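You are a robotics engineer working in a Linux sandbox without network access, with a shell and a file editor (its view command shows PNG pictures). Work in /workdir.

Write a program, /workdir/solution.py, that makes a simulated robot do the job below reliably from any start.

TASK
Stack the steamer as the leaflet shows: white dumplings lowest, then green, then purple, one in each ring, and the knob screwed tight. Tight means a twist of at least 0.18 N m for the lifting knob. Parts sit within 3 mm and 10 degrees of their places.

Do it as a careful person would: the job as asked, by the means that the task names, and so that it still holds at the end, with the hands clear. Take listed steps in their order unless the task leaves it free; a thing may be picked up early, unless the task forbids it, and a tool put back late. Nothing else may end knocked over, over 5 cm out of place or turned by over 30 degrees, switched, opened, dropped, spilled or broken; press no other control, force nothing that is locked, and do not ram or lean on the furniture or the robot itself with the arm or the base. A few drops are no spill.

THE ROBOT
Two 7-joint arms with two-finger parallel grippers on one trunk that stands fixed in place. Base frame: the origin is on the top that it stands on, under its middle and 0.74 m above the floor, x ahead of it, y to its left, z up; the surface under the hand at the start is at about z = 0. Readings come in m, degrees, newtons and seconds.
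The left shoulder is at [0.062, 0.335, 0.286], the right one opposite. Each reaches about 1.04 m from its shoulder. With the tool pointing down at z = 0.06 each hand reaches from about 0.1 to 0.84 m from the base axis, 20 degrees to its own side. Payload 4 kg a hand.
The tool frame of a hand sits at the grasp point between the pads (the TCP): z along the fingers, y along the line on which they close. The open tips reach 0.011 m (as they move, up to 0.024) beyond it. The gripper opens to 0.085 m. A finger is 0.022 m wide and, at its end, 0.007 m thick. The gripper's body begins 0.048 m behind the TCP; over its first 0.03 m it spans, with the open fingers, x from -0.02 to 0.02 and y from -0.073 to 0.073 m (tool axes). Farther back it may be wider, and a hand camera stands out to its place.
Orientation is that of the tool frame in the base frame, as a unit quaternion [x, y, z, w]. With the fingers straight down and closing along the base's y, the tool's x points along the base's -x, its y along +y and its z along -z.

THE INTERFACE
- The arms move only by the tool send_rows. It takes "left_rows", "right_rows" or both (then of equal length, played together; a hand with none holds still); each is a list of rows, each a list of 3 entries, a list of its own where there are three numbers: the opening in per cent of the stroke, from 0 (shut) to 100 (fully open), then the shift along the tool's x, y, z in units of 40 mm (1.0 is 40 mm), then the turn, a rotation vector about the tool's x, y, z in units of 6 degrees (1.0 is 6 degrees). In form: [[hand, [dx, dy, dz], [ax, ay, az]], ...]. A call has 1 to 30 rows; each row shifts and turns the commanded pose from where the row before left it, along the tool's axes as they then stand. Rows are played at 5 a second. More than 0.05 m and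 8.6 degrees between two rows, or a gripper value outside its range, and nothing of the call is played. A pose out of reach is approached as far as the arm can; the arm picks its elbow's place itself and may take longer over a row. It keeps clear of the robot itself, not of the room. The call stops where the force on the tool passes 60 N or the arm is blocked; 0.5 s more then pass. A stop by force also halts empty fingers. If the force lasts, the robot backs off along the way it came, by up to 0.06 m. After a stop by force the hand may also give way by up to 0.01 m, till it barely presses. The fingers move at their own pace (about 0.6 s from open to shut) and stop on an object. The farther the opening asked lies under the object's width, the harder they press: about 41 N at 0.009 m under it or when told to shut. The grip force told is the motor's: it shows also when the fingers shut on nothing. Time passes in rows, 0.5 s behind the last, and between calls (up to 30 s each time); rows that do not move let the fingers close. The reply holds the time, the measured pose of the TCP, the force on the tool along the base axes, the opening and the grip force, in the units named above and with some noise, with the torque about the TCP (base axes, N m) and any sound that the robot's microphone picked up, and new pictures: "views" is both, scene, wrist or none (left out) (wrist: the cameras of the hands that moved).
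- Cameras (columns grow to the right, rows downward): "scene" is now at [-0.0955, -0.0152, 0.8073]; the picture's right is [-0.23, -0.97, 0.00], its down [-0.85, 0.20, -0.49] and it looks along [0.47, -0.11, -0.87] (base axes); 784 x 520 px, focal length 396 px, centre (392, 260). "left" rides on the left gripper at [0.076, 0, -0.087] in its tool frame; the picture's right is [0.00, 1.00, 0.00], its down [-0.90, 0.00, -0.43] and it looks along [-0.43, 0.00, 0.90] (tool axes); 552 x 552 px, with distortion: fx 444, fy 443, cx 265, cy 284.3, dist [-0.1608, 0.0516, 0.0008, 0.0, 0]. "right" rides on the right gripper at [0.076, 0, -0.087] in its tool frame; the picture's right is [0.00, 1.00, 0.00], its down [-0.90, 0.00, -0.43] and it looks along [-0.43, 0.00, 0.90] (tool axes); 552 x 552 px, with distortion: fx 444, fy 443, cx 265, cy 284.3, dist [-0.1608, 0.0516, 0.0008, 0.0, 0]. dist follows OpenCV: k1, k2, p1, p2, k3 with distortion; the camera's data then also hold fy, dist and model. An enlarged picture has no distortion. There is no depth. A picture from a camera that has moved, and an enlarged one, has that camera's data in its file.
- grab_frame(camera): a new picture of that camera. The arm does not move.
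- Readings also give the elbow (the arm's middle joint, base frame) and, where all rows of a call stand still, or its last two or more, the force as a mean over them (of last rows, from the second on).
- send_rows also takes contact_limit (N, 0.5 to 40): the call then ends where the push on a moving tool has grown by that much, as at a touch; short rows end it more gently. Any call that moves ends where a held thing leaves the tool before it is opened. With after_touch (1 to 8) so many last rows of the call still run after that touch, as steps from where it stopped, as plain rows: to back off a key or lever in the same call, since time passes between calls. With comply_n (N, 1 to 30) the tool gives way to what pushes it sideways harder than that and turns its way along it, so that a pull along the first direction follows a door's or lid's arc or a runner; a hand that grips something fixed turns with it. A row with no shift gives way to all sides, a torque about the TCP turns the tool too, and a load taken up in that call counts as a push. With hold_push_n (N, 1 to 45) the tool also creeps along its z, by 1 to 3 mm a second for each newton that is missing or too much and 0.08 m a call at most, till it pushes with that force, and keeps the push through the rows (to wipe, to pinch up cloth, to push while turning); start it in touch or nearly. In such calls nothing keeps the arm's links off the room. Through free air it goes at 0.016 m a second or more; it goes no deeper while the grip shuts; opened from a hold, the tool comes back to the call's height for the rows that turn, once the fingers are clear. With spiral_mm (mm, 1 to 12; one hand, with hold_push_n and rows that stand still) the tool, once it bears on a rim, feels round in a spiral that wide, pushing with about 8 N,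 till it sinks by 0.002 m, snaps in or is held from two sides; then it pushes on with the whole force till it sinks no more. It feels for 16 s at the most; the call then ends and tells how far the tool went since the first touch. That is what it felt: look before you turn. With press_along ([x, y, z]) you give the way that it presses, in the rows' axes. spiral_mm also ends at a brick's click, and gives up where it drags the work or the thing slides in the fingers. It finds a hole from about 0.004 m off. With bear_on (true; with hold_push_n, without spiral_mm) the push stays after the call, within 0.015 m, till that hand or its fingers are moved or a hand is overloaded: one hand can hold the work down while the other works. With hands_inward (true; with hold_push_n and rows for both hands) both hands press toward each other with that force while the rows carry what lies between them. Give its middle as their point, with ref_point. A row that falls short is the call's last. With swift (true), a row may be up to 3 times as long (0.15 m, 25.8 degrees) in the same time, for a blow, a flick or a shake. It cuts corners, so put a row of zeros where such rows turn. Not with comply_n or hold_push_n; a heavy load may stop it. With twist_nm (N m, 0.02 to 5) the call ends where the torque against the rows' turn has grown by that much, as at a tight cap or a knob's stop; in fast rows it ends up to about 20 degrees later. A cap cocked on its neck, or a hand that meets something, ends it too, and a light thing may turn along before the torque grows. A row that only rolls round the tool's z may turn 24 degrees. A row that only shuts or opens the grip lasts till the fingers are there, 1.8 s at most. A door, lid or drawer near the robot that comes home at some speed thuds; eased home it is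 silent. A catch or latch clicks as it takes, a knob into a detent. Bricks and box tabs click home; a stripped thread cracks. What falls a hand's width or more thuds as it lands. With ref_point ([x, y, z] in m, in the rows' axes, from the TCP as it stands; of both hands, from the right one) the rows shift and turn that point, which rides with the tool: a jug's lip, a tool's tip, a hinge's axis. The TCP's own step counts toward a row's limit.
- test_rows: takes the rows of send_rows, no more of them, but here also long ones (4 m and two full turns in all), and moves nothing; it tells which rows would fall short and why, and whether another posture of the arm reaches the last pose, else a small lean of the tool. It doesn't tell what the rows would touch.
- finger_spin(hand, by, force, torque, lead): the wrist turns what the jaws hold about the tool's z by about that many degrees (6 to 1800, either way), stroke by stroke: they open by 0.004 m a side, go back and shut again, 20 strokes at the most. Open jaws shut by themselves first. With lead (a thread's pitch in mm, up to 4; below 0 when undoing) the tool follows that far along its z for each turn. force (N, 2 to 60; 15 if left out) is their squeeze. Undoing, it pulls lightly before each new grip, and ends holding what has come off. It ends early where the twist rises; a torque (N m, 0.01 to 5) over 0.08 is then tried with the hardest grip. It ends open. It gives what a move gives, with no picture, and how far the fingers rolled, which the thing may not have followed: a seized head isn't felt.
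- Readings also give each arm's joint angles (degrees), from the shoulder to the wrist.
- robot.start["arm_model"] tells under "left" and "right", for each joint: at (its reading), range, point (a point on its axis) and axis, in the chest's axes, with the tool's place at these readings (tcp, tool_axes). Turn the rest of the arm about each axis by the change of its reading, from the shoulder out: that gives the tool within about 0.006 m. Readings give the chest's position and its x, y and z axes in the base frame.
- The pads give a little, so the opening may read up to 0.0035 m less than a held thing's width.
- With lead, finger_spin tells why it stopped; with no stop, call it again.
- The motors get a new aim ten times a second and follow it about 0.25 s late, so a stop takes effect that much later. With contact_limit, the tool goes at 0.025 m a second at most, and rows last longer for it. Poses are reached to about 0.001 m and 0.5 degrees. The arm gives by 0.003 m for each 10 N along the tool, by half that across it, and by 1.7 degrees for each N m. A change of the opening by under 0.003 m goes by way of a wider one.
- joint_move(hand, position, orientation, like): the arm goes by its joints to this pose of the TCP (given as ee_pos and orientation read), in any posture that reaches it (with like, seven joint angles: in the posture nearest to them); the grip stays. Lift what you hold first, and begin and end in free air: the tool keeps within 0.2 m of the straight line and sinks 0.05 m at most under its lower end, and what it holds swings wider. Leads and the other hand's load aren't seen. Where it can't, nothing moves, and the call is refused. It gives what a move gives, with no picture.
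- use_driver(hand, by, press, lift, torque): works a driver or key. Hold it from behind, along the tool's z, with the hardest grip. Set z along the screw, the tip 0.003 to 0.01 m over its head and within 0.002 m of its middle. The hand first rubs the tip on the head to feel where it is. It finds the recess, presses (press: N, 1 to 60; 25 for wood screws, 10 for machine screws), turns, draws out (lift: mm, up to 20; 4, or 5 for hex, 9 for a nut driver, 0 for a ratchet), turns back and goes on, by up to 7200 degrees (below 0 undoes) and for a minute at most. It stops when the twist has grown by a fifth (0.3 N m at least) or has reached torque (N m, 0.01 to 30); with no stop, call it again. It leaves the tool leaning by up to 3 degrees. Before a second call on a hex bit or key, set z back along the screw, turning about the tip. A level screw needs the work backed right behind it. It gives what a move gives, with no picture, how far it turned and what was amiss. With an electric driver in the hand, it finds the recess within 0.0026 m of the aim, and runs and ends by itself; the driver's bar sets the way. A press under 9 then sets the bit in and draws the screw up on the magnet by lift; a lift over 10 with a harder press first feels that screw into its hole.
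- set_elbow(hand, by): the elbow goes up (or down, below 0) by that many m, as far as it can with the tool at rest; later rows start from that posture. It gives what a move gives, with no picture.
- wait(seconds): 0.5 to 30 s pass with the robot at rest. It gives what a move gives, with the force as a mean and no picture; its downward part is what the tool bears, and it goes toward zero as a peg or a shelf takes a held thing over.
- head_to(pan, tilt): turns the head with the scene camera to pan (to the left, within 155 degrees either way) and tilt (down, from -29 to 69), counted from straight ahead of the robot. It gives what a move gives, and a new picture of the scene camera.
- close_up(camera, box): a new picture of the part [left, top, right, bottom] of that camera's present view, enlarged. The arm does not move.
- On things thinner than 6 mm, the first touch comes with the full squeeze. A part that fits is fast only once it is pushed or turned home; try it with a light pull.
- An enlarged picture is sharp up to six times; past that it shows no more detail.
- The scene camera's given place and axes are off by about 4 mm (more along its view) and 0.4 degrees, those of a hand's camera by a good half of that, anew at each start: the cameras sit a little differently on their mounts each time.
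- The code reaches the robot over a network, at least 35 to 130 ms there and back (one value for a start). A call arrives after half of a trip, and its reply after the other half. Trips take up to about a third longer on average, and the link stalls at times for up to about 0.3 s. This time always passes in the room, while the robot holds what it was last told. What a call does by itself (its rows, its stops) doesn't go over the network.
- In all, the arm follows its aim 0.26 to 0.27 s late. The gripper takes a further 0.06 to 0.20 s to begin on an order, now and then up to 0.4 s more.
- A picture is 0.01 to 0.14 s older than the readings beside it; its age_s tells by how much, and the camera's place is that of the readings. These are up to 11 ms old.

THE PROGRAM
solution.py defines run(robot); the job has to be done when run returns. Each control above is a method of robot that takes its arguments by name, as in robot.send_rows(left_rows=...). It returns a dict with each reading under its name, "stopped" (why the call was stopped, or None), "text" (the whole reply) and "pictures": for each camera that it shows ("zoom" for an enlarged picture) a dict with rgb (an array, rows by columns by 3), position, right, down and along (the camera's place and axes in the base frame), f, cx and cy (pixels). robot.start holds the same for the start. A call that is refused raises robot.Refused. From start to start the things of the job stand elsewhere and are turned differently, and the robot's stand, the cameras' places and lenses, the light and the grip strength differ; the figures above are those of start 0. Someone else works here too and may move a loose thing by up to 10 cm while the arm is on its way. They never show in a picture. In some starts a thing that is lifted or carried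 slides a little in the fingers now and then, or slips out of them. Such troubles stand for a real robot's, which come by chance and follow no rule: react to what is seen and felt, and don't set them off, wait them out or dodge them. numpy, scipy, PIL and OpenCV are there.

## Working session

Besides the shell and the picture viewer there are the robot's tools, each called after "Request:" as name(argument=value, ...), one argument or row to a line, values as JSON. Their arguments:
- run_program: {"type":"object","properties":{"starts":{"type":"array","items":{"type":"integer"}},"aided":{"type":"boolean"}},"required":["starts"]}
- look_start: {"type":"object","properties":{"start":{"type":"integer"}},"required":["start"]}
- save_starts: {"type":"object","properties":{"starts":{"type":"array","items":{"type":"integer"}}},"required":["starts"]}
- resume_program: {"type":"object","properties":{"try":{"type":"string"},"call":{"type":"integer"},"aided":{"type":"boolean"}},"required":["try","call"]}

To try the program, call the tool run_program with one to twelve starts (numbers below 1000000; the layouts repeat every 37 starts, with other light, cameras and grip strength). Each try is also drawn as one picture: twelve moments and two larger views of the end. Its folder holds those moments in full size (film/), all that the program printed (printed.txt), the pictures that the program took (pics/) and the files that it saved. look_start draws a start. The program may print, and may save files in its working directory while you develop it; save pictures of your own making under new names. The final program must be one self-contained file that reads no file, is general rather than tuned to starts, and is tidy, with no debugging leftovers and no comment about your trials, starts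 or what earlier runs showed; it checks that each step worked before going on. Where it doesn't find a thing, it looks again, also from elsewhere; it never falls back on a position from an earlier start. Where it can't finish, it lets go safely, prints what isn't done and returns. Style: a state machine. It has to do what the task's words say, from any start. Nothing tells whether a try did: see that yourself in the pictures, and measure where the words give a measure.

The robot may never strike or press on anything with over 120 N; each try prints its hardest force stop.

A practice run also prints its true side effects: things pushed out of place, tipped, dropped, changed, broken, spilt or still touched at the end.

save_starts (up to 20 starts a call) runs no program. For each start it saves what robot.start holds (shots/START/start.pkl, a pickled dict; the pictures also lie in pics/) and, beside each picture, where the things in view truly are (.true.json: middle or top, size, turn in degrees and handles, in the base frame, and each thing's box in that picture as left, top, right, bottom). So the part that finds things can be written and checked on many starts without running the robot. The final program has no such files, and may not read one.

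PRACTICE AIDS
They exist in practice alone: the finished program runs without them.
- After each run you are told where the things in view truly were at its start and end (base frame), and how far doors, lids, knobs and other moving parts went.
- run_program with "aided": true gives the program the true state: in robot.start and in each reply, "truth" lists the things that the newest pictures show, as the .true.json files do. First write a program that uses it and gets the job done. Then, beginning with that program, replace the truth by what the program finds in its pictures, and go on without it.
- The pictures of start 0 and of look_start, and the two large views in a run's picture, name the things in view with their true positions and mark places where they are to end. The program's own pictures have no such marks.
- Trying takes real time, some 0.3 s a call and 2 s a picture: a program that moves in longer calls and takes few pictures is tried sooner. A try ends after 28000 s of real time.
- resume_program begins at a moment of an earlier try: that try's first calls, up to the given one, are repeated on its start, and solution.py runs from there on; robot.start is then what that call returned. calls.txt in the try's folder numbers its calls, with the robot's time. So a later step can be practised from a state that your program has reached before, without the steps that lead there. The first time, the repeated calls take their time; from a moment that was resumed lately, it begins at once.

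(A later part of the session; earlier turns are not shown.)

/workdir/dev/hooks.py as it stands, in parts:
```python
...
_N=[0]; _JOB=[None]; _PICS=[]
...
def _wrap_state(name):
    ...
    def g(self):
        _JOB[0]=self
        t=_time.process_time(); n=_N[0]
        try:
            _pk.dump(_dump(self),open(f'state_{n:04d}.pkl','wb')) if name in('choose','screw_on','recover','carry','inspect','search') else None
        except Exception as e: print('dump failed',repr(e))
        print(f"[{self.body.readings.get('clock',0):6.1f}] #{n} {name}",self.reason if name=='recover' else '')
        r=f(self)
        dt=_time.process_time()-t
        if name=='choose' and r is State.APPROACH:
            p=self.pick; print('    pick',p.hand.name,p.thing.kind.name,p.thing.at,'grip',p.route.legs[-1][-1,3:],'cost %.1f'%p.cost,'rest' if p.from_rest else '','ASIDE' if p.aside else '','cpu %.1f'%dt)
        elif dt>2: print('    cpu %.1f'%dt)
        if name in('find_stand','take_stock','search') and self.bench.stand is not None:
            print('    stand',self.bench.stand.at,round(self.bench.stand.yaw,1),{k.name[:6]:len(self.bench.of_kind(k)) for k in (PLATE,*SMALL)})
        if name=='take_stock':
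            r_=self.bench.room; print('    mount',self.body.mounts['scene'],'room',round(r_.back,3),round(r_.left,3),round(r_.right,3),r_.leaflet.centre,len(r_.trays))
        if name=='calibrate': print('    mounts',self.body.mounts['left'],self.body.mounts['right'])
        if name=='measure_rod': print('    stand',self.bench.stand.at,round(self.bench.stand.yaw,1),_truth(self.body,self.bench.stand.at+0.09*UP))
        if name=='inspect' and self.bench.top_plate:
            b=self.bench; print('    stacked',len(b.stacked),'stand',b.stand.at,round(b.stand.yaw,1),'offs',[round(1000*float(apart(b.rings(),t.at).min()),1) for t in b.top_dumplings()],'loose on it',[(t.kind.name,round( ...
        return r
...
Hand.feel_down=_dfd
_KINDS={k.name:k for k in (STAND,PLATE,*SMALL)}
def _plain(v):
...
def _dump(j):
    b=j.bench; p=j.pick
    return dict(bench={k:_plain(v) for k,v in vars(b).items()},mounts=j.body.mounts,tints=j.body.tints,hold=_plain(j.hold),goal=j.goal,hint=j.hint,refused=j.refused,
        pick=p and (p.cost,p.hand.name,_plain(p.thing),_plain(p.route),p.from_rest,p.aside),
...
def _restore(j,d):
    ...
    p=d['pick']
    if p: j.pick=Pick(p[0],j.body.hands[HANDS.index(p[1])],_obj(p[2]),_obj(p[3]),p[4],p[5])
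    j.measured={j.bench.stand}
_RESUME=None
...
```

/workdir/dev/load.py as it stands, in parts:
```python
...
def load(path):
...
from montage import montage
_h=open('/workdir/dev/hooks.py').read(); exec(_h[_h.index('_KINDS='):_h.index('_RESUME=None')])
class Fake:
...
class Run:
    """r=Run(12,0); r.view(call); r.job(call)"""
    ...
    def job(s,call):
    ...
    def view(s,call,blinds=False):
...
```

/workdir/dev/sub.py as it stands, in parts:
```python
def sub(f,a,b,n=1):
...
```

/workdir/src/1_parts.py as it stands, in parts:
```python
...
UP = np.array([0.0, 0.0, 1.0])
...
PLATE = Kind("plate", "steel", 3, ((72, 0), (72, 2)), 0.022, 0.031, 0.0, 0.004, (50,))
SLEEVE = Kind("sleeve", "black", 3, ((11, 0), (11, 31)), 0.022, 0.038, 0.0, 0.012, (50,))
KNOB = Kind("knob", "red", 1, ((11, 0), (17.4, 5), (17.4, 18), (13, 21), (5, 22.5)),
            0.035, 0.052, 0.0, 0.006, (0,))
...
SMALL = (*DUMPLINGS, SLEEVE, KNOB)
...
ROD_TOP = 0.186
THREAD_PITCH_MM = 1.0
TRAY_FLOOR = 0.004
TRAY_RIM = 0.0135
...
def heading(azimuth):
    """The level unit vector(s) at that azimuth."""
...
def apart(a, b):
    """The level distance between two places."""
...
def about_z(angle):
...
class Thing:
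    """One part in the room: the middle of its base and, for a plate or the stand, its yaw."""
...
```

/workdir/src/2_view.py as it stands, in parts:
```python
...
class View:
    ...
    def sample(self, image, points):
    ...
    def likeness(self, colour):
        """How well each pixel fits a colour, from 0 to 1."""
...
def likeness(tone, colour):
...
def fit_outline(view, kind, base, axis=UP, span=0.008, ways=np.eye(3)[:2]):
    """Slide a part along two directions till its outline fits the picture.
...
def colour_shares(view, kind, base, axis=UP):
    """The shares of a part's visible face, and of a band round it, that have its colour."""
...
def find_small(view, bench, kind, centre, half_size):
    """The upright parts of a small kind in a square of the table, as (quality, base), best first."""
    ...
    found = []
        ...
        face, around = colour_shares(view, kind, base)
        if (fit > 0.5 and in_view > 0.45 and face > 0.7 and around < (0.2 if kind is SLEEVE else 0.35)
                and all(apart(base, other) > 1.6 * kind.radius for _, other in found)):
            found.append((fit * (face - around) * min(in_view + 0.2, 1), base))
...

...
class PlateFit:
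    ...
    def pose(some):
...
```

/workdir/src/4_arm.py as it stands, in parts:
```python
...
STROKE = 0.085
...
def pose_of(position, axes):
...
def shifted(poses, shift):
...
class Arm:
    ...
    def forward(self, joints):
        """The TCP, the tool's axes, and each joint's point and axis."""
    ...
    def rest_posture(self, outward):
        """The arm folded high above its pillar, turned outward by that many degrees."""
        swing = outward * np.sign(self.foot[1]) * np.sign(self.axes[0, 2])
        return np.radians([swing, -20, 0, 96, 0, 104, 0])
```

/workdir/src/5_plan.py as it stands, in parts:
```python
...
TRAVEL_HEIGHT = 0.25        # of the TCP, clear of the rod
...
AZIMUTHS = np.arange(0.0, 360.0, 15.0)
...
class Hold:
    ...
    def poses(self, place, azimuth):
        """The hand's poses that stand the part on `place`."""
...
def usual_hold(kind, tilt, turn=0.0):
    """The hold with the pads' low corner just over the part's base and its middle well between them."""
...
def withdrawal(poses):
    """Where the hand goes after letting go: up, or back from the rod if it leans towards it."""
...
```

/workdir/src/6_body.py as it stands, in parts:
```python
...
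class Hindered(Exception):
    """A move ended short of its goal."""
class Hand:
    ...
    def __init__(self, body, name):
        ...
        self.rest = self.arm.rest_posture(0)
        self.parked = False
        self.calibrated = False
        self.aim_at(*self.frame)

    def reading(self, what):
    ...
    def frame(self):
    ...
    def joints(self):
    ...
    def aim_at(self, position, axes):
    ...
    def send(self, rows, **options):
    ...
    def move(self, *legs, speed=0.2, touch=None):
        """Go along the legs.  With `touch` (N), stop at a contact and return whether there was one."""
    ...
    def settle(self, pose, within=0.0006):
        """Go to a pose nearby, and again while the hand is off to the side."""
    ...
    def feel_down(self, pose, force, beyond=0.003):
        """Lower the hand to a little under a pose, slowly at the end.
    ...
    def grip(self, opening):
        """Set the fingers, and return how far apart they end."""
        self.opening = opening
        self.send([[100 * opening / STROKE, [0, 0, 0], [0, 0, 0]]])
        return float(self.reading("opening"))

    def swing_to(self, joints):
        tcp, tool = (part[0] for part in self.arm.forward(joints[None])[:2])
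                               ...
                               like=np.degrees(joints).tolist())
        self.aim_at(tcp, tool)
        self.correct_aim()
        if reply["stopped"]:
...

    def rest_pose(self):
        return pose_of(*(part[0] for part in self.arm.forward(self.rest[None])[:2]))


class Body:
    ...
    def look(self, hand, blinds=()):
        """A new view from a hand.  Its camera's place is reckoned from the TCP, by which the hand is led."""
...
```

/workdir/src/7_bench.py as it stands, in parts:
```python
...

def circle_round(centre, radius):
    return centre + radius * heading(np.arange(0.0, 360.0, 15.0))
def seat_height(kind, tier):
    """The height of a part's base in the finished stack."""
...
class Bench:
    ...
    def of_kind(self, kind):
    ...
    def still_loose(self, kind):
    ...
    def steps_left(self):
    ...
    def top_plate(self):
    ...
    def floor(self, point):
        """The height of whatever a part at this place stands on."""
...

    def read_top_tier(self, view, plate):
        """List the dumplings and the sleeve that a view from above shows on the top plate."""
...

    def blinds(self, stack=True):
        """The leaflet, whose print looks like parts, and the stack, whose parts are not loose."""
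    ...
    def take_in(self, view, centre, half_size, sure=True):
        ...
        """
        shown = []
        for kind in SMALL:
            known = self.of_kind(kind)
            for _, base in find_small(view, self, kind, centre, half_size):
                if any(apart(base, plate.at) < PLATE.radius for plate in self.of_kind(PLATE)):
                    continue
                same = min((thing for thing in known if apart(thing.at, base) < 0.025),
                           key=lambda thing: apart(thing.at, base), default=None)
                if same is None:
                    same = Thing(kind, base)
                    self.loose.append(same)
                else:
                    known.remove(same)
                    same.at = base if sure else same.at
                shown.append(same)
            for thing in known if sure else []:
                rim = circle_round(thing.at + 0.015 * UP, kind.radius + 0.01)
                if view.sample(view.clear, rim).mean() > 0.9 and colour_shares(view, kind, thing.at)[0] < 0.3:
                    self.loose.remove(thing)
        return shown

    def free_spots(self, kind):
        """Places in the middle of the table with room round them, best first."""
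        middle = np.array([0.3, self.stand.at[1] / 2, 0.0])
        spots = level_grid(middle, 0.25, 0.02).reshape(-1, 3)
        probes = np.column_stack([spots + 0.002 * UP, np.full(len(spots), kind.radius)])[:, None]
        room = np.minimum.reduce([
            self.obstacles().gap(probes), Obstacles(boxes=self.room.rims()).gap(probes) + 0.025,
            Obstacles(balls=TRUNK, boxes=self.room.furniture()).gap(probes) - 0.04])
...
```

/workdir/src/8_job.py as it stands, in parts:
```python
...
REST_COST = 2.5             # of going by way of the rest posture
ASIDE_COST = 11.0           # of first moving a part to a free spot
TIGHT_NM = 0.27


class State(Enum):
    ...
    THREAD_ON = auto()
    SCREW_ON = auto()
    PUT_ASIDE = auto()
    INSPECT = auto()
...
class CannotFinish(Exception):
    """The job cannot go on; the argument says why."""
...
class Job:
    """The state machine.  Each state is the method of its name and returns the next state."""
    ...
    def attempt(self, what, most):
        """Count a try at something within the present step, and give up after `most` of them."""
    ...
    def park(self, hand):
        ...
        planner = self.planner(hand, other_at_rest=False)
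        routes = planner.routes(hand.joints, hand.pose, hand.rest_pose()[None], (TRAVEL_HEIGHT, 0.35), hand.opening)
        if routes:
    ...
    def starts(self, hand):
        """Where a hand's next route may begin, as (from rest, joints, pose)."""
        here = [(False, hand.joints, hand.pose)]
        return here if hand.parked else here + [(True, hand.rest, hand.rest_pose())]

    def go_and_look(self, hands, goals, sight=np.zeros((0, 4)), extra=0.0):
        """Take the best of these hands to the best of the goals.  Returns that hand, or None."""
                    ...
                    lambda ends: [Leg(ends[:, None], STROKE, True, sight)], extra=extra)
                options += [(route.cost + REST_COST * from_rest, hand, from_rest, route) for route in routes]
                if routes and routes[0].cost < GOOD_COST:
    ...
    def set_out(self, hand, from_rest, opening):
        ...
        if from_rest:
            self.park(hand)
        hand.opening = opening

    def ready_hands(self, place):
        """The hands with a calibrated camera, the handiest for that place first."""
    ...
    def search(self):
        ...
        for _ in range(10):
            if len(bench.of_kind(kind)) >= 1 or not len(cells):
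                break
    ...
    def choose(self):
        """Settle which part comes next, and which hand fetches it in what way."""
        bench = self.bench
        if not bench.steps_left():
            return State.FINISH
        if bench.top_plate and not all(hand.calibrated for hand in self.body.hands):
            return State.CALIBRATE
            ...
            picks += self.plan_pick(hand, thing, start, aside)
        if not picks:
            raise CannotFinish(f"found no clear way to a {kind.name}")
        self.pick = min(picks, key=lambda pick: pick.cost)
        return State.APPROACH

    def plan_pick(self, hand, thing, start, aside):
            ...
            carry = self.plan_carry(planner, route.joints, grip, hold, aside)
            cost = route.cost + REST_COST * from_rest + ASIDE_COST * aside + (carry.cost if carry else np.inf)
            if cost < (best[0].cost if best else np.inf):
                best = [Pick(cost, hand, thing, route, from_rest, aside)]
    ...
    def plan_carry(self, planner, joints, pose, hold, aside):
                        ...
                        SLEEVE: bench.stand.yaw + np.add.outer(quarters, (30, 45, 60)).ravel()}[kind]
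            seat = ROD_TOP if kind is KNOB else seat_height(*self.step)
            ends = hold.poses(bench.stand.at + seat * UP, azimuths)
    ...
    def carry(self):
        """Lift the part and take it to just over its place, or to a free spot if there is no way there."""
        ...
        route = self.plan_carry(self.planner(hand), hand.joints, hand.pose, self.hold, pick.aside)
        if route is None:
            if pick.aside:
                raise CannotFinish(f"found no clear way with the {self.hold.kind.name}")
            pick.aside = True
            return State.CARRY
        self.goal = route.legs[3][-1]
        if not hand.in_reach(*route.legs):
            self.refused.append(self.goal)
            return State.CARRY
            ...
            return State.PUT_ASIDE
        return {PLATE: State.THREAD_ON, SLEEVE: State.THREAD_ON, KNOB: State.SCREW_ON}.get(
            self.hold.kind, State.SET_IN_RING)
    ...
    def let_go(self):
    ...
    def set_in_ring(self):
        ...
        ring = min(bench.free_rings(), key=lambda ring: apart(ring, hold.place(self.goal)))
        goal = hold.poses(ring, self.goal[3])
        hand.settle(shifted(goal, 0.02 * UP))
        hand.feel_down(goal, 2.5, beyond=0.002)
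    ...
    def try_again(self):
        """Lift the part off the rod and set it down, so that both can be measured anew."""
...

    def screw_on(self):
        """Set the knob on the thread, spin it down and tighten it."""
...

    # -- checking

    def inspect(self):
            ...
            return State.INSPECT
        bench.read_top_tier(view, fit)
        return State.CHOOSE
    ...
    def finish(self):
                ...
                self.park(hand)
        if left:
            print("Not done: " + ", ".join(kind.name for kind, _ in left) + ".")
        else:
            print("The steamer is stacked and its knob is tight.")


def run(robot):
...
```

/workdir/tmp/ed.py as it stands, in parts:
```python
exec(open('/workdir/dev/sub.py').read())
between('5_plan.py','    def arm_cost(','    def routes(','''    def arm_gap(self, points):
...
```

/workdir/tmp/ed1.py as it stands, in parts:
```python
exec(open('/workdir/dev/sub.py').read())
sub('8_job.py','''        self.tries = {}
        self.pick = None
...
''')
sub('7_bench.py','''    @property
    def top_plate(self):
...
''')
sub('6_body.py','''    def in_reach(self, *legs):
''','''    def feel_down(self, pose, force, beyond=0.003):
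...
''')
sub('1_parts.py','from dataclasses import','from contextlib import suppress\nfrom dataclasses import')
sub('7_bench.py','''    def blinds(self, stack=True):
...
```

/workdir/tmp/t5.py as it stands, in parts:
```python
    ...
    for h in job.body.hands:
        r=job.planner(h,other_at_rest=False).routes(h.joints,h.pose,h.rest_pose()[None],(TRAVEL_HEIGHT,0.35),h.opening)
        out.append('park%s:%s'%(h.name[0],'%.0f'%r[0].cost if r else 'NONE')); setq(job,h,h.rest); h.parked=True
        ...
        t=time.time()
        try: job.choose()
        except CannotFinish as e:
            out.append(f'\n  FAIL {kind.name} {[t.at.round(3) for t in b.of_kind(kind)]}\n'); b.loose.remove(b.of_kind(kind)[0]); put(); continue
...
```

```bash
cd /workdir && python - <<'E'
exec(open('dev/sub.py').read())
sub('1_parts.py','''THREAD_PITCH_MM = 1.0
''','''KNOB_LOOSE = 0.179          # the knob's base when it rests on the thread's first turn
''')
sub('2_view.py','''        if (fit > 0.5 and in_view > 0.45 and face > 0.7 and around < (0.2 if kind is SLEEVE else 0.35)
                and all(''','''        # Dark edges and the robot's own fingers can pass for half a sleeve.
        least_in_view, most_around = (0.8, 0.3) if kind is SLEEVE else (0.45, 0.35)
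        if (fit > 0.5 and in_view > least_in_view and face > 0.65 and around < most_around
                and all(''')
sub('4_arm.py','''        return np.radians([swing, -20, 0, 96, 0, 104, 0])
''','''        return np.radians([swing, -20, 0, 96, 0, 104, 0])

    def ready_posture(self):
        """The arm high and leaning forward, so that reaching out need not spin its shoulder round."""
        return self.rest_posture(-10) + np.radians([0, 32, 0, -18, 0, -14, 0])

    def pose_at(self, joints):
        return pose_of(*(part[0] for part in self.forward(joints[None])[:2]))
''')
sub('6_body.py','''
    def rest_pose(self):
        return pose_of(*(part[0] for part in self.arm.forward(self.rest[None])[:2]))
''','')
sub('6_body.py','''        self.aim_at(tcp, tool)
''','''        self.parked = False
        self.aim_at(tcp, tool)
''')
sub('6_body.py','''    def swing_to(self, joints):''','''    def still_rows(self, count, turn=0.0):
        return [[100 * self.opening / STROKE, [0, 0, 0], [0, 0, turn / count / 6]]] * count

    def roll(self, angle, step, **options):
        """Turn about the tool's z, by at most `step` a row.  Returns whether the twist ended it."""
        stopped = self.send(self.still_rows(max(int(np.ceil(abs(angle) / step)), 1), angle), **options)
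        self.aim_at(*self.frame)
        if stopped in (None, "out of reach"):
            return False
        if "torque grew" not in stopped:
            raise Hindered(stopped)
        return True

    def room_to_roll(self):
        """How far the joints let the tool turn clockwise and anticlockwise, after a move."""
        return np.abs(self.body.readings.get(f"{self.name} joints allow a turn about the tool's z of", (150, 150)))

    def swing_to(self, joints):''')
sub('6_body.py','''        self.send([[100 * opening / STROKE, [0, 0, 0], [0, 0, 0]]])''','''        self.send(self.still_rows(1))''')

# ---- bench
between('7_bench.py','    def read_top_tier','    def blinds','''    def read_top_tier(self, view):
        """List what a view from above shows on the top plate; a dumpling off its ring counts as loose."""
        tier = self.tiers - 1
        kind, level, rings = DUMPLINGS[tier], self.top_plate.at[2], self.rings()
        self.stacked = [thing for thing in self.stacked if thing.at[2] <= level]
        self.loose = [thing for thing in self.loose if apart(thing.at, self.stand.at) > PLATE.radius]
        between = rings.mean(0) + (rings - rings.mean(0)) @ about_z(45).T
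        seen = []
        for base, fit, _ in sorted((fit_outline(view, kind, start, span=0.02) for start in (*rings, *between)),
                                   key=lambda entry: -entry[1]):
            if fit > SEEN and all(apart(base, other) > 1.5 * kind.radius for other in seen):
                seen.append(base)
                (self.stacked if apart(base, rings).min() < RING_SLACK else self.loose).append(Thing(kind, base))
        sleeve = Thing(SLEEVE, self.stand.at + seat_height(SLEEVE, tier) * UP)
        knob, fit, _ = fit_outline(view, KNOB, self.stand.at + KNOB_LOOSE * UP)
        if fit > SEEN and apart(knob, self.stand.at) < 0.004:
            self.stacked += [sleeve, Thing(KNOB, knob)]
        elif view.sample(view.likeness("black"), circle_round(sleeve.at + SLEEVE.height * UP, 0.0088)).mean() > 0.5:
            self.stacked.append(sleeve)

''')
sub('7_bench.py','''def circle_round''','''SEEN = 0.45                 # the share of a part's outline that has to fit where it is expected
RING_SLACK = 0.0025         # how far a dumpling may be seen from the middle of its ring


def circle_round''')
between('7_bench.py','        shown = []\n','    def free_spots','''        shown = []
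        for kind in SMALL:
            known = self.of_kind(kind)
            for thing in known if sure else []:
                if view.sample(view.clear, circle_round(thing.at + 0.015 * UP, kind.radius)).mean() > 0.4:
                    base, fit, _ = fit_outline(view, kind, thing.at, span=0.009)
                    if fit > SEEN and colour_shares(view, kind, base)[0] > 0.5:
                        thing.at = np.append(base[:2], self.floor(base))
                        shown.append(thing)
            for _, base in find_small(view, self, kind, centre, half_size):
                if any(apart(base, plate.at) < PLATE.radius for plate in self.of_kind(PLATE)):
                    continue
                same = min((thing for thing in known if apart(thing.at, base) < 0.02),
                           key=lambda thing: apart(thing.at, base), default=None)
                if same is None:
                    same = Thing(kind, base)
                    self.loose.append(same)
                if same not in shown:
                    same.at = base if sure else same.at
                    shown.append(same)
            for thing in known if sure else []:
                rim = circle_round(thing.at + 0.015 * UP, kind.radius + 0.01)
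                if thing not in shown and view.sample(view.clear, rim).mean() > 0.9:
                    if colour_shares(view, kind, thing.at)[0] < 0.3:
                        self.loose.remove(thing)
        return shown

''')

# ---- job
J='8_job.py'
sub(J,'TIGHT_NM = 0.27\n','''TIGHT_NM = 0.32             # the twist that the wrist has to read, well over the 0.18 N m asked
BEAR_DOWN_N = 20            # keeps the free stand from turning with the knob
SETTLING = 0.0009           # a dumpling ends this far beyond its aim, seen from the hand
''')
sub(J,'''    SCREW_ON = auto()
''','''    SET_KNOB = auto()
    SCREW_TIGHT = auto()
''')
sub(J,'hand.rest_pose()[None], (TRAVEL_HEIGHT, 0.35), hand.opening)','hand.arm.pose_at(hand.rest)[None],\n                                (TRAVEL_HEIGHT, 0.35), hand.opening)')
between(J,'''        here = [(False''','    def go_and_look','''        ready = hand.arm.ready_posture()
        return ([] if hand.parked else [(False, hand.joints, hand.pose)]) + [(True, ready, hand.arm.pose_at(ready))]

''')
sub(J,'route.cost + REST_COST * from_rest, hand','route.cost + REST_COST * (from_rest and not hand.parked), hand')
sub(J,'''            self.park(hand)
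        hand.opening = opening''','''            self.park(hand)
            hand.swing_to(hand.arm.ready_posture())
        hand.opening = opening''')
sub(J,'''        if not bench.steps_left():
            return State.FINISH
''','''        if not bench.steps_left():
            return State.FINISH if self.tight else State.SCREW_TIGHT
''')
sub(J,'''        if not picks:
            raise CannotFinish(f"found no clear way to a {kind.name}")
''','''        if not picks:
            self.attempt(f"find a clear way to a {kind.name}", 2)
            bench.loose = [thing for thing in bench.loose if thing not in things]
            return State.SEARCH
''')
sub(J,'''            if len(bench.of_kind(kind)) >= 1 or not len(cells):''','''            if len(bench.of_kind(kind)) >= (1 if again == 1 else bench.still_loose(kind)) or not len(cells):''')
sub(J,'''            cost = route.cost + REST_COST * from_rest + ASIDE_COST * aside + (carry.cost if carry else np.inf)
''','''            cost = (route.cost + REST_COST * (from_rest and not hand.parked) + ASIDE_COST * aside
                    + (carry.cost if carry else np.inf))
''')
sub(J,'''            seat = ROD_TOP if kind is KNOB else seat_height(*self.step)''','''            seat = KNOB_LOOSE if kind is KNOB else seat_height(*self.step)''')
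sub(J,'''        if route is None:
            if pick.aside:
''','''        if route is None:
            place = self.hold.place(hand.pose)
            if place[2] < self.bench.floor(place) + 0.003:
                self.refused.append(hand.pose)
                self.goal = hand.pose
                return State.PUT_ASIDE
            if pick.aside:
''')
sub(J,'KNOB: State.SCREW_ON}','KNOB: State.SET_KNOB}')
sub(J,'''        goal = hold.poses(ring, self.goal[3])
''','''        goal = hold.poses(ring + SETTLING * heading(self.goal[3]), self.goal[3])
''')
between(J,'    def screw_on(self):','    # -- checking','''    def set_knob(self):
        """Lower the knob over the rod's end, feeling round for it if need be."""
        hand = self.hand
        goal = self.hold.poses(self.bench.stand.at + KNOB_LOOSE * UP, self.goal[3])
        hand.settle(shifted(goal, 0.018 * UP), within=0.0004)
        over = hand.feel_down(goal, 3, beyond=0.004)
        if over is not None and over > 0.002:
            hand.roll(0, 1, hold_push_n=5, spiral_mm=4)
        if over is None or abs(hand.pose[2] - goal[2]) > 0.0035:
            return self.try_again()
        self.let_go()
        return State.INSPECT

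    def screw_tight(self):
        """Run the knob down its thread stroke by stroke, tighten it, and see that it sits on the sleeve."""
        stand, seat = self.bench.stand, seat_height(KNOB, 3)
        self.attempt("screw the knob tight", 4)
        grips = usual_hold(KNOB, 0).poses(stand.at + seat * UP, AZIMUTHS)
        hand = self.go_and_look(self.ready_hands(stand.at), shifted(grips, 0.04 * UP))
        if hand is None:
            raise CannotFinish("could not get a hand over the knob")
        if self.knob_height(hand) is None:
            return State.INSPECT
        hand.opening, tight = KNOB.gap, False
        for _ in range(16):
            ahead, back = hand.room_to_roll()
            hand.roll(-np.clip(330 - ahead, 0, max(back - 30, 0)), 24)
            hand.settle(np.array([*grips[0, :3], hand.pose[3], 0.0]))
            try:
                if abs(hand.grip(KNOB.squeeze) - KNOB.width) > 0.0035:
                    break
                stroke = np.clip(hand.room_to_roll()[0] - 90, 30, 240)
                tight = hand.roll(stroke, 12, hold_push_n=BEAR_DOWN_N, twist_nm=0.15) and self.tighten(hand)
            finally:
                hand.grip(KNOB.gap)
                hand.aim_at(*hand.frame)
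            if tight:
                break
        hand.settle(np.array([*grips[0, :3], hand.pose[3], 0.0]))
        height = self.knob_height(hand)
        self.tight = tight and height is not None and height < (seat + KNOB_LOOSE) / 2
        hand.move(withdrawal(hand.pose), speed=0.12)
        return State.INSPECT

    def knob_height(self, hand):
        """The height at which a hand over the rod sees the knob's base, or None if it is not there."""
        middle = self.bench.stand.at + (seat_height(KNOB, 3) + KNOB_LOOSE) / 2 * UP
        base, fit, _ = fit_outline(self.body.look(hand), KNOB, middle, ways=np.array([hand.frame[1][:, 1], UP]))
        return base[2] if fit > SEEN and apart(base, middle) < 0.003 and abs(base[2] - middle[2]) < 0.007 else None

    def tighten(self, hand):
        """Turn on in small steps.  Returns whether the wrist read the full twist twice running."""
        height, twists = hand.pose[2], [0.0]
        while len(twists) < 14 and hand.pose[2] > height - 0.004:
            hand.roll(4, 2, hold_push_n=BEAR_DOWN_N, bear_on=True)
            twists.append(hand.reading("moment")[2])
            if min(twists[-2:]) >= TIGHT_NM:
                return True
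            if len(twists) > 4 and max(twists[-3:]) < 0.07:
                break
        return False

''')
sub(J,'bench.read_top_tier(view, fit)','bench.read_top_tier(view)')
sub(J,'''        if left:
            print("Not done: " + ", ".join(kind.name for kind, _ in left) + ".")
        else:
''','''        if left:
            print("Not done: " + ", ".join(kind.name for kind, _ in left) + ".")
        elif not self.tight:
            print("Not done: tightening the knob.")
        else:
''')
sub('dev/hooks.py',"'screw_on'","'screw_tight','set_knob'")
sub('dev/hooks.py',"hint=j.hint,","hint=j.hint,tight=j.tight,")
sub('dev/hooks.py',"    j.measured={j.bench.stand}","    j.measured={j.bench.stand}; j.tight=d.get('tight',False)")
sub('dev/hooks.py',"_KINDS={k.name","""_kh=Job.knob_height
def _dkh(self,hand):
    r=_kh(self,hand); print('    knob height',_N[0],r); return r
Job.knob_height=_dkh
_KINDS={k.name""")
sub('tmp/t5.py',"h.rest_pose()[None]","h.arm.pose_at(h.rest)[None]")
sub('tmp/t5.py',"        try: job.choose()\n","        try:\n            things=list(b.loose)\n            if job.choose() is not State.APPROACH: b.loose=things; raise CannotFinish\n")
E
python - <<'E'
exec(open('/workdir/dev/load.py').read())
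r=Run(14,5); j=r.job(36)
for h in j.body.hands: print(np.degrees(h.arm.ready_posture()),h.arm.pose_at(h.arm.ready_posture()),h.arm.pose_at(h.rest))
E
nproc; (for s in 0 1 2 3 4 5 6 7 8 9 10 11 12 13 14 15 16 17 18 19; do echo $s; done) | OMP_NUM_THREADS=1 xargs -P 4 -n 1 python tmp/t5.py 2>&1 | sed 's/([0-9]*s)//g'
```

```text
[10. 12.  0. 78.  0. 90.  0.] [ 0.4556  0.2589  0.3876 -9.9875 -0.0038] [ 0.2003  0.4094  0.4475 30.0117 -0.0038]
[10. 12.  0. 78.  0. 90.  0.] [ 0.4555 -0.2588  0.3876 10.0042 -0.0015] [ 0.2212 -0.3286  0.4475  0.0039 -0.0015]
2
1 parkl:2 parkr:3 plR^2i0 whR3i0 whR3i0 whR8i1 slL^2i0 plR^2i0 grR1i0 grR2i0 grR2i0 slL^2i0 plL3i0 puR^1i0 puR1i0 puR1i0 puR4i0 slL^2i0 knL2i0 total 22s
0 parkl:2 parkr:2 plL^3i0 whR^1i0 whR1i0 whR2i0 whR2i0 slR3i0 plR2i0 grR1i0 grR2i0 grR2i0 grR6i0 slR2i0 plR^5i0 puL^1i0 puR^2i0 puR1i0 puR2i0 slL^3i0 knR^2i0 total 28s
2 parkl:2 parkr:3 plR^2i0 whL^4i0 whR^1i0 whR7i0 slL^2i0 plR^2i0 grR2i0 grR2i1 grR2i0 grR1i0 slL^2i0 plR^2i0 puR1i0 puR1i0 puR4i0 puR2i0 slR*15 slR2i0 knR2i0 total 37s
3 parkl:2 parkr:2 plR^2i0 whR3i0 whR2i0 whR3i0 whR*18 whL^2i0 slL2i0 plL4i0 grR^1i0 grL^4i0 grR^2i0 slR4i1 plL^2i1 puR^1i0 puR2i0 puR2i0 slR2i0 knR2i0 total 42s
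4 parkl:3 parkr:2 plL^4i0 whL1i0 whL2i0 whR^2i0 whR3i1 slR4i0 plR2i0 grL^3i0 grL2i0 grL4i1 grR^2i0 slR3i0 plL^3i0 puL1i0 puR^1i0 puR2i0 puL^12i0 slR^2i0 knR14i0 total 27s
6 parkl:3 parkr:3 plL^3i0 whL1i0 whL1i0 whL3i0 whR^2i0 slR4i0 plL^4i0 grL2i1 grR^1i0 grR2i0 grL^3i0 slL4i1 plR^2i0 puL^1i0 puL1i0 puR^1i0 puL^2i0 slR^7i0 total 25s
7 parkl:2 parkr:NONE plL^3i0 whL1i0 whR^1i0 whR1i0 whR1i0 slR2i0 plR2i0 grR4i0 grR2i0 grR4i0 grR1i0 slL^4i0 plR^2i0 puR1i0 puR2i0 puR1i0 slR2i0 knR9i0 total 21s
5 parkl:2 parkr:3 plL^3i0 whR^2i0 whR3i0 whR2i0 whL^8i0 slR^6i0 plR2i0 grR1i0 grR3i0 grL^7i1 grL2i0 slR^2i0 plL^3i0 puL2i0 puR^1i0 puR2i0 slR14i0 knR2i0 total 48s
8 parkl:4 parkr:2 plR^3i0 whR1i0 whR2i0 whR4i1 whR3i1 slL^3i0 plR^3i0 grL^1i0 grL2i0 grL3i0 grL4i0 slR^3i0 plL^4i1 puL4i0 puR^1i0 puR2i0 puR4i0 slL*^14 slL2i0 knR^4i0 total 30s
10 parkl:2 parkr:3 plL^3i0 whR^1i0 whR1i0 whR3i0 whR1i0 slL^4i0 plR^2i0 grR1i0 grR1i0 grR1i0 grR2i0 slL^2i0 plL4i2 puL1i0 puR^1i0 puR1i0 puR2i0 slR2i0 knR2i0 total 20s
9 parkl:3 parkr:NONE plL^2i0 whL1i0 whR^1i0 whR2i0 whR3i0 slR2i0 plL^3i0 grL1i0 grL1i0 grL3i0 grR^2i0 slR6i0 plR2i0 puR1i0 puR2i0 puR2i0 puR2i0 slR^9i1 knL*^15 knR^2i0 total 33s
12 parkl:2 parkr:7 plL^3i0 whR^1i0 whR1i0 whR2i0 whR2i0 slR2i0 plR2i0 grR1i0 grR2i0 grR3i0 grR3i0 slL^3i0 plR^2i0 puR4i0 puR1i0 puR3i0 puR1i0 slL^4i0 knR^2i0 total 17s
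11 parkl:2 parkr:4 plR^2i0 whR1i0 whR1i0 whR7i0 whR13i2 slR2i0 plL^4i1 grR^1i0 grR1i0 grR2i0 slR3i0 plL^2i0 puR^1i0 puR1i0 slR8i0 knR*12 knR2i0 total 33s
14 parkl:2 parkr:4 plL^3i0 whL1i0 whL1i0 whR^1i0 whR3i0 slR4i0 plR2i0 grR1i0 grR1i0 grL^3i0 grR^1i0 slL^4i0 plR^2i0 puR1i0 puR2i0 puR1i0 puR2i0 slL^3i0 knR^2i0 total 21s
15 parkl:2 parkr:2 plL^3i0 whL1i0 whR^1i0 whR1i0 whR1i0 slR2i0 plR2i0 grR1i0 grR1i0 grR2i0 grR2i0 slL^3i0 plR^2i0 puR1i0 puR1i0 puR4i0 slR2i0 knR2i0 total 17s
16 parkl:2 parkr:NONE plL^3i0 whR^1i0 whR1i0 whR2i0 whR2i0 slL^2i0 plR^2i0 grR1i0 grR1i0 grR1i0 grR2i0 slL^2i0 plR^2i0 puR1i0 puR2i0 puR2i0 puR1i0 slL^2i0 knL2i0 total 17s
13 parkl:3 parkr:3 plR^3i0 whL^4i0 whL4i0 whL3i0 whR^2i0 slL^3i0 plR^3i0 grR2i0 grR1i0 grL^6i0 grL3i0 slR^8i0 plL^5i1 puL1i0 puL1i0 puR^2i0 puL^7i0 slL*15 slL2i0 knL*14 knR^2i0 total 62s
18 parkl:2 parkr:3 plR^2i0 whR1i0 whR1i0 whR4i0 whR4i0 slR3i0 plR3i0 grR1i0 grR1i0 grR1i0 slL^2i0 plR^2i0 puR1i0 puR1i0 puR3i0 puR8i0 slL^3i0 knL2i0 total 29s
19 parkl:2 parkr:8 plL^3i0 whL2i0 whR^1i0 whR2i0 whR1i0 slR2i0 plR2i0 grR2i0 grR4i0 grR2i0 grR2i0 slL^3i0 plR^3i1 puR1i0 puR1i0 puR3i0 puR^4i0 slL^7i0 knL2i0 total 21s
17 parkl:2 parkr:3 plR^2i0 whR1i0 whL^4i1 whR^2i0 whR*13 whL^2i0 slL2i0 plR^2i0 grR2i0 grR1i0 grR2i0 grR*12 grL^2i0 slL2i0 plL3i0 puR^1i0 puR1i0 puR2i0 slR3i0 knL^2i0 total 33s
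```

```bash
cd /workdir; ls; wc -l src/*; cat build.py; cat src/1_parts.py
```

```text
build.py
dev
montage.py
notable.py
ortho.py
pics
runs
shots
show.sh
solution.py
src
start0
tmp
   130 src/1_parts.py
   418 src/2_view.py
   173 src/3_room.py
   163 src/4_arm.py
   230 src/5_plan.py
   214 src/6_body.py
   170 src/7_bench.py
   734 src/8_job.py
  2232 total
"""python build.py [dev [statefile statename [extra.py]]]"""
import sys,glob,base64,zlib,re
s=''.join(open(f).read() for f in sorted(glob.glob('/workdir/src/*.py')))
if len(sys.argv)>1:
    h=open('/workdir/dev/hooks.py').read()
    if len(sys.argv)>3:
        n=int(re.search(r'state_(\d+)',sys.argv[2]).group(1))
        h=h.replace('_RESUME=None','_RESUME=%r'%((sys.argv[3],base64.b64encode(zlib.compress(open(sys.argv[2],'rb').read())).decode(),n),))
    s+=h
    for f in sys.argv[4:] if len(sys.argv)>3 else sys.argv[2:]: s+='\n'+open(f).read()
compile(s,'solution.py','exec'); open('/workdir/solution.py','w').write(s); print(len(s.split('\n')),'lines')
"""Stack the dumpling steamer as its leaflet shows and screw the knob tight.

The file is laid out from the bottom up: the parts, the cameras, the arms, the
route planner, and last the state machine that does the job.

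Lengths are in metres and angles in degrees unless a name says otherwise.  A
hand's pose is the vector (x, y, z, azimuth, tilt): the azimuth is where the
hand's camera side points, and a positive tilt swings the fingertips that way.
The line on which the fingers close always stays level.
"""
from contextlib import suppress
from dataclasses import dataclass, field
from enum import Enum, auto
from functools import cached_property
from itertools import product

import cv2
import numpy as np
from scipy.optimize import least_squares
from scipy.spatial.transform import Rotation

# ---------------------------------------------------------------- the parts

MM = 0.001
UP = np.array([0.0, 0.0, 1.0])
HANDS = ("left", "right")


@dataclass(frozen=True)
class Kind:
    """A kind of part: its outline as (radius, height) in mm, and how it is gripped."""

    name: str
    colour: str
    count: int
    outline: tuple
    width: float = 0.0      # between the pads
    gap: float = 0.0        # how far the fingers open for it
    squeeze: float = 0.0    # the opening asked for to hold it
    foot: float = 0.0       # the pads' lowest corner over the part's base
    tilts: tuple = ()       # the hand's tilts with which it can be put on the stand

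    @property
    def radius(self):
        return max(r for r, _ in self.outline) * MM

    @property
    def height(self):
        return max(h for _, h in self.outline) * MM


def dumpling(colour):
    outline = ((16, 0), (18.4, 4), (19.6, 8.5), (19.6, 12.7), (18.3, 17), (15.5, 21.4),
               (10.6, 25.5), (4.4, 30.5))
    return Kind(f"{colour} dumpling", colour, 4, outline, 0.038, 0.054, 0.034, 0.0058,
                (-16, -25, -35))


STAND = Kind("stand", "steel", 1, ((74, 0), (74, 12)))
PLATE = Kind("plate", "steel", 3, ((72, 0), (72, 2)), 0.022, 0.031, 0.0, 0.004, (50,))
SLEEVE = Kind("sleeve", "black", 3, ((11, 0), (11, 31)), 0.022, 0.038, 0.0, 0.012, (50,))
KNOB = Kind("knob", "red", 1, ((11, 0), (17.4, 5), (17.4, 18), (13, 21), (5, 22.5)),
            0.035, 0.052, 0.0, 0.006, (0,))
WHITE, GREEN, PURPLE = DUMPLINGS = tuple(dumpling(c) for c in ("white", "green", "purple"))
SMALL = (*DUMPLINGS, SLEEVE, KNOB)

# The leaflet's steps as (part, tier).
STEPS = tuple((kind, tier) for tier, filling in enumerate(DUMPLINGS)
              for kind in (PLATE, filling, filling, filling, filling, SLEEVE)) + ((KNOB, 3),)

COLLAR_TOP = 0.028          # the lowest plate rests here
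TIER = 0.048                # one hub and one sleeve
HUB_HEIGHT = 0.017
PLATE_SKIN = 0.002
RING_CIRCLE = 0.046
ROD_SIDE = 0.008
ROD_SHOULDER = 0.166        # the square section ends here
ROD_TOP = 0.186
KNOB_LOOSE = 0.179          # the knob's base when it rests on the thread's first turn
TRAY_FLOOR = 0.004
TRAY_RIM = 0.0135
LEAFLET_WIDTH = 0.42
LEAFLET_LENGTH = 0.31
LEAFLET_LEAN = 28.0


def heading(azimuth):
    """The level unit vector(s) at that azimuth."""
    angle = np.radians(azimuth)
    return np.stack([np.cos(angle), np.sin(angle), np.zeros_like(angle)], -1)


def bearing(vector):
    return np.degrees(np.arctan2(vector[..., 1], vector[..., 0]))


def wrap(angle, period=360.0):
    return (angle + period / 2) % period - period / 2


def apart(a, b):
    """The level distance between two places."""
    return np.hypot(a[..., 0] - b[..., 0], a[..., 1] - b[..., 1])


def about_z(angle):
    return Rotation.from_euler("z", angle, degrees=True).as_matrix()


def plate_dots():
    """The steam holes of a plate whose rings lie along x and y, from the middle of its base."""
    ring = [RING_CIRCLE * heading(0) + radius * heading(angle)
            for radius, step in ((0.006, 90), (0.013, 30)) for angle in range(0, 360, step)]
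    between = [radius * heading(angle) for radius, angle in
               ((0.030, 45), (0.042, 45), (0.054, 45), (0.064, 37), (0.064, 53))]
    quarter = np.array(ring + between) + PLATE_SKIN * UP
    return np.vstack([quarter @ about_z(90 * k).T for k in range(4)])


PLATE_DOTS = plate_dots()


@dataclass(eq=False)
class Thing:
    """One part in the room: the middle of its base and, for a plate or the stand, its yaw."""

    kind: Kind
    at: np.ndarray
    yaw: float = 0.0
```

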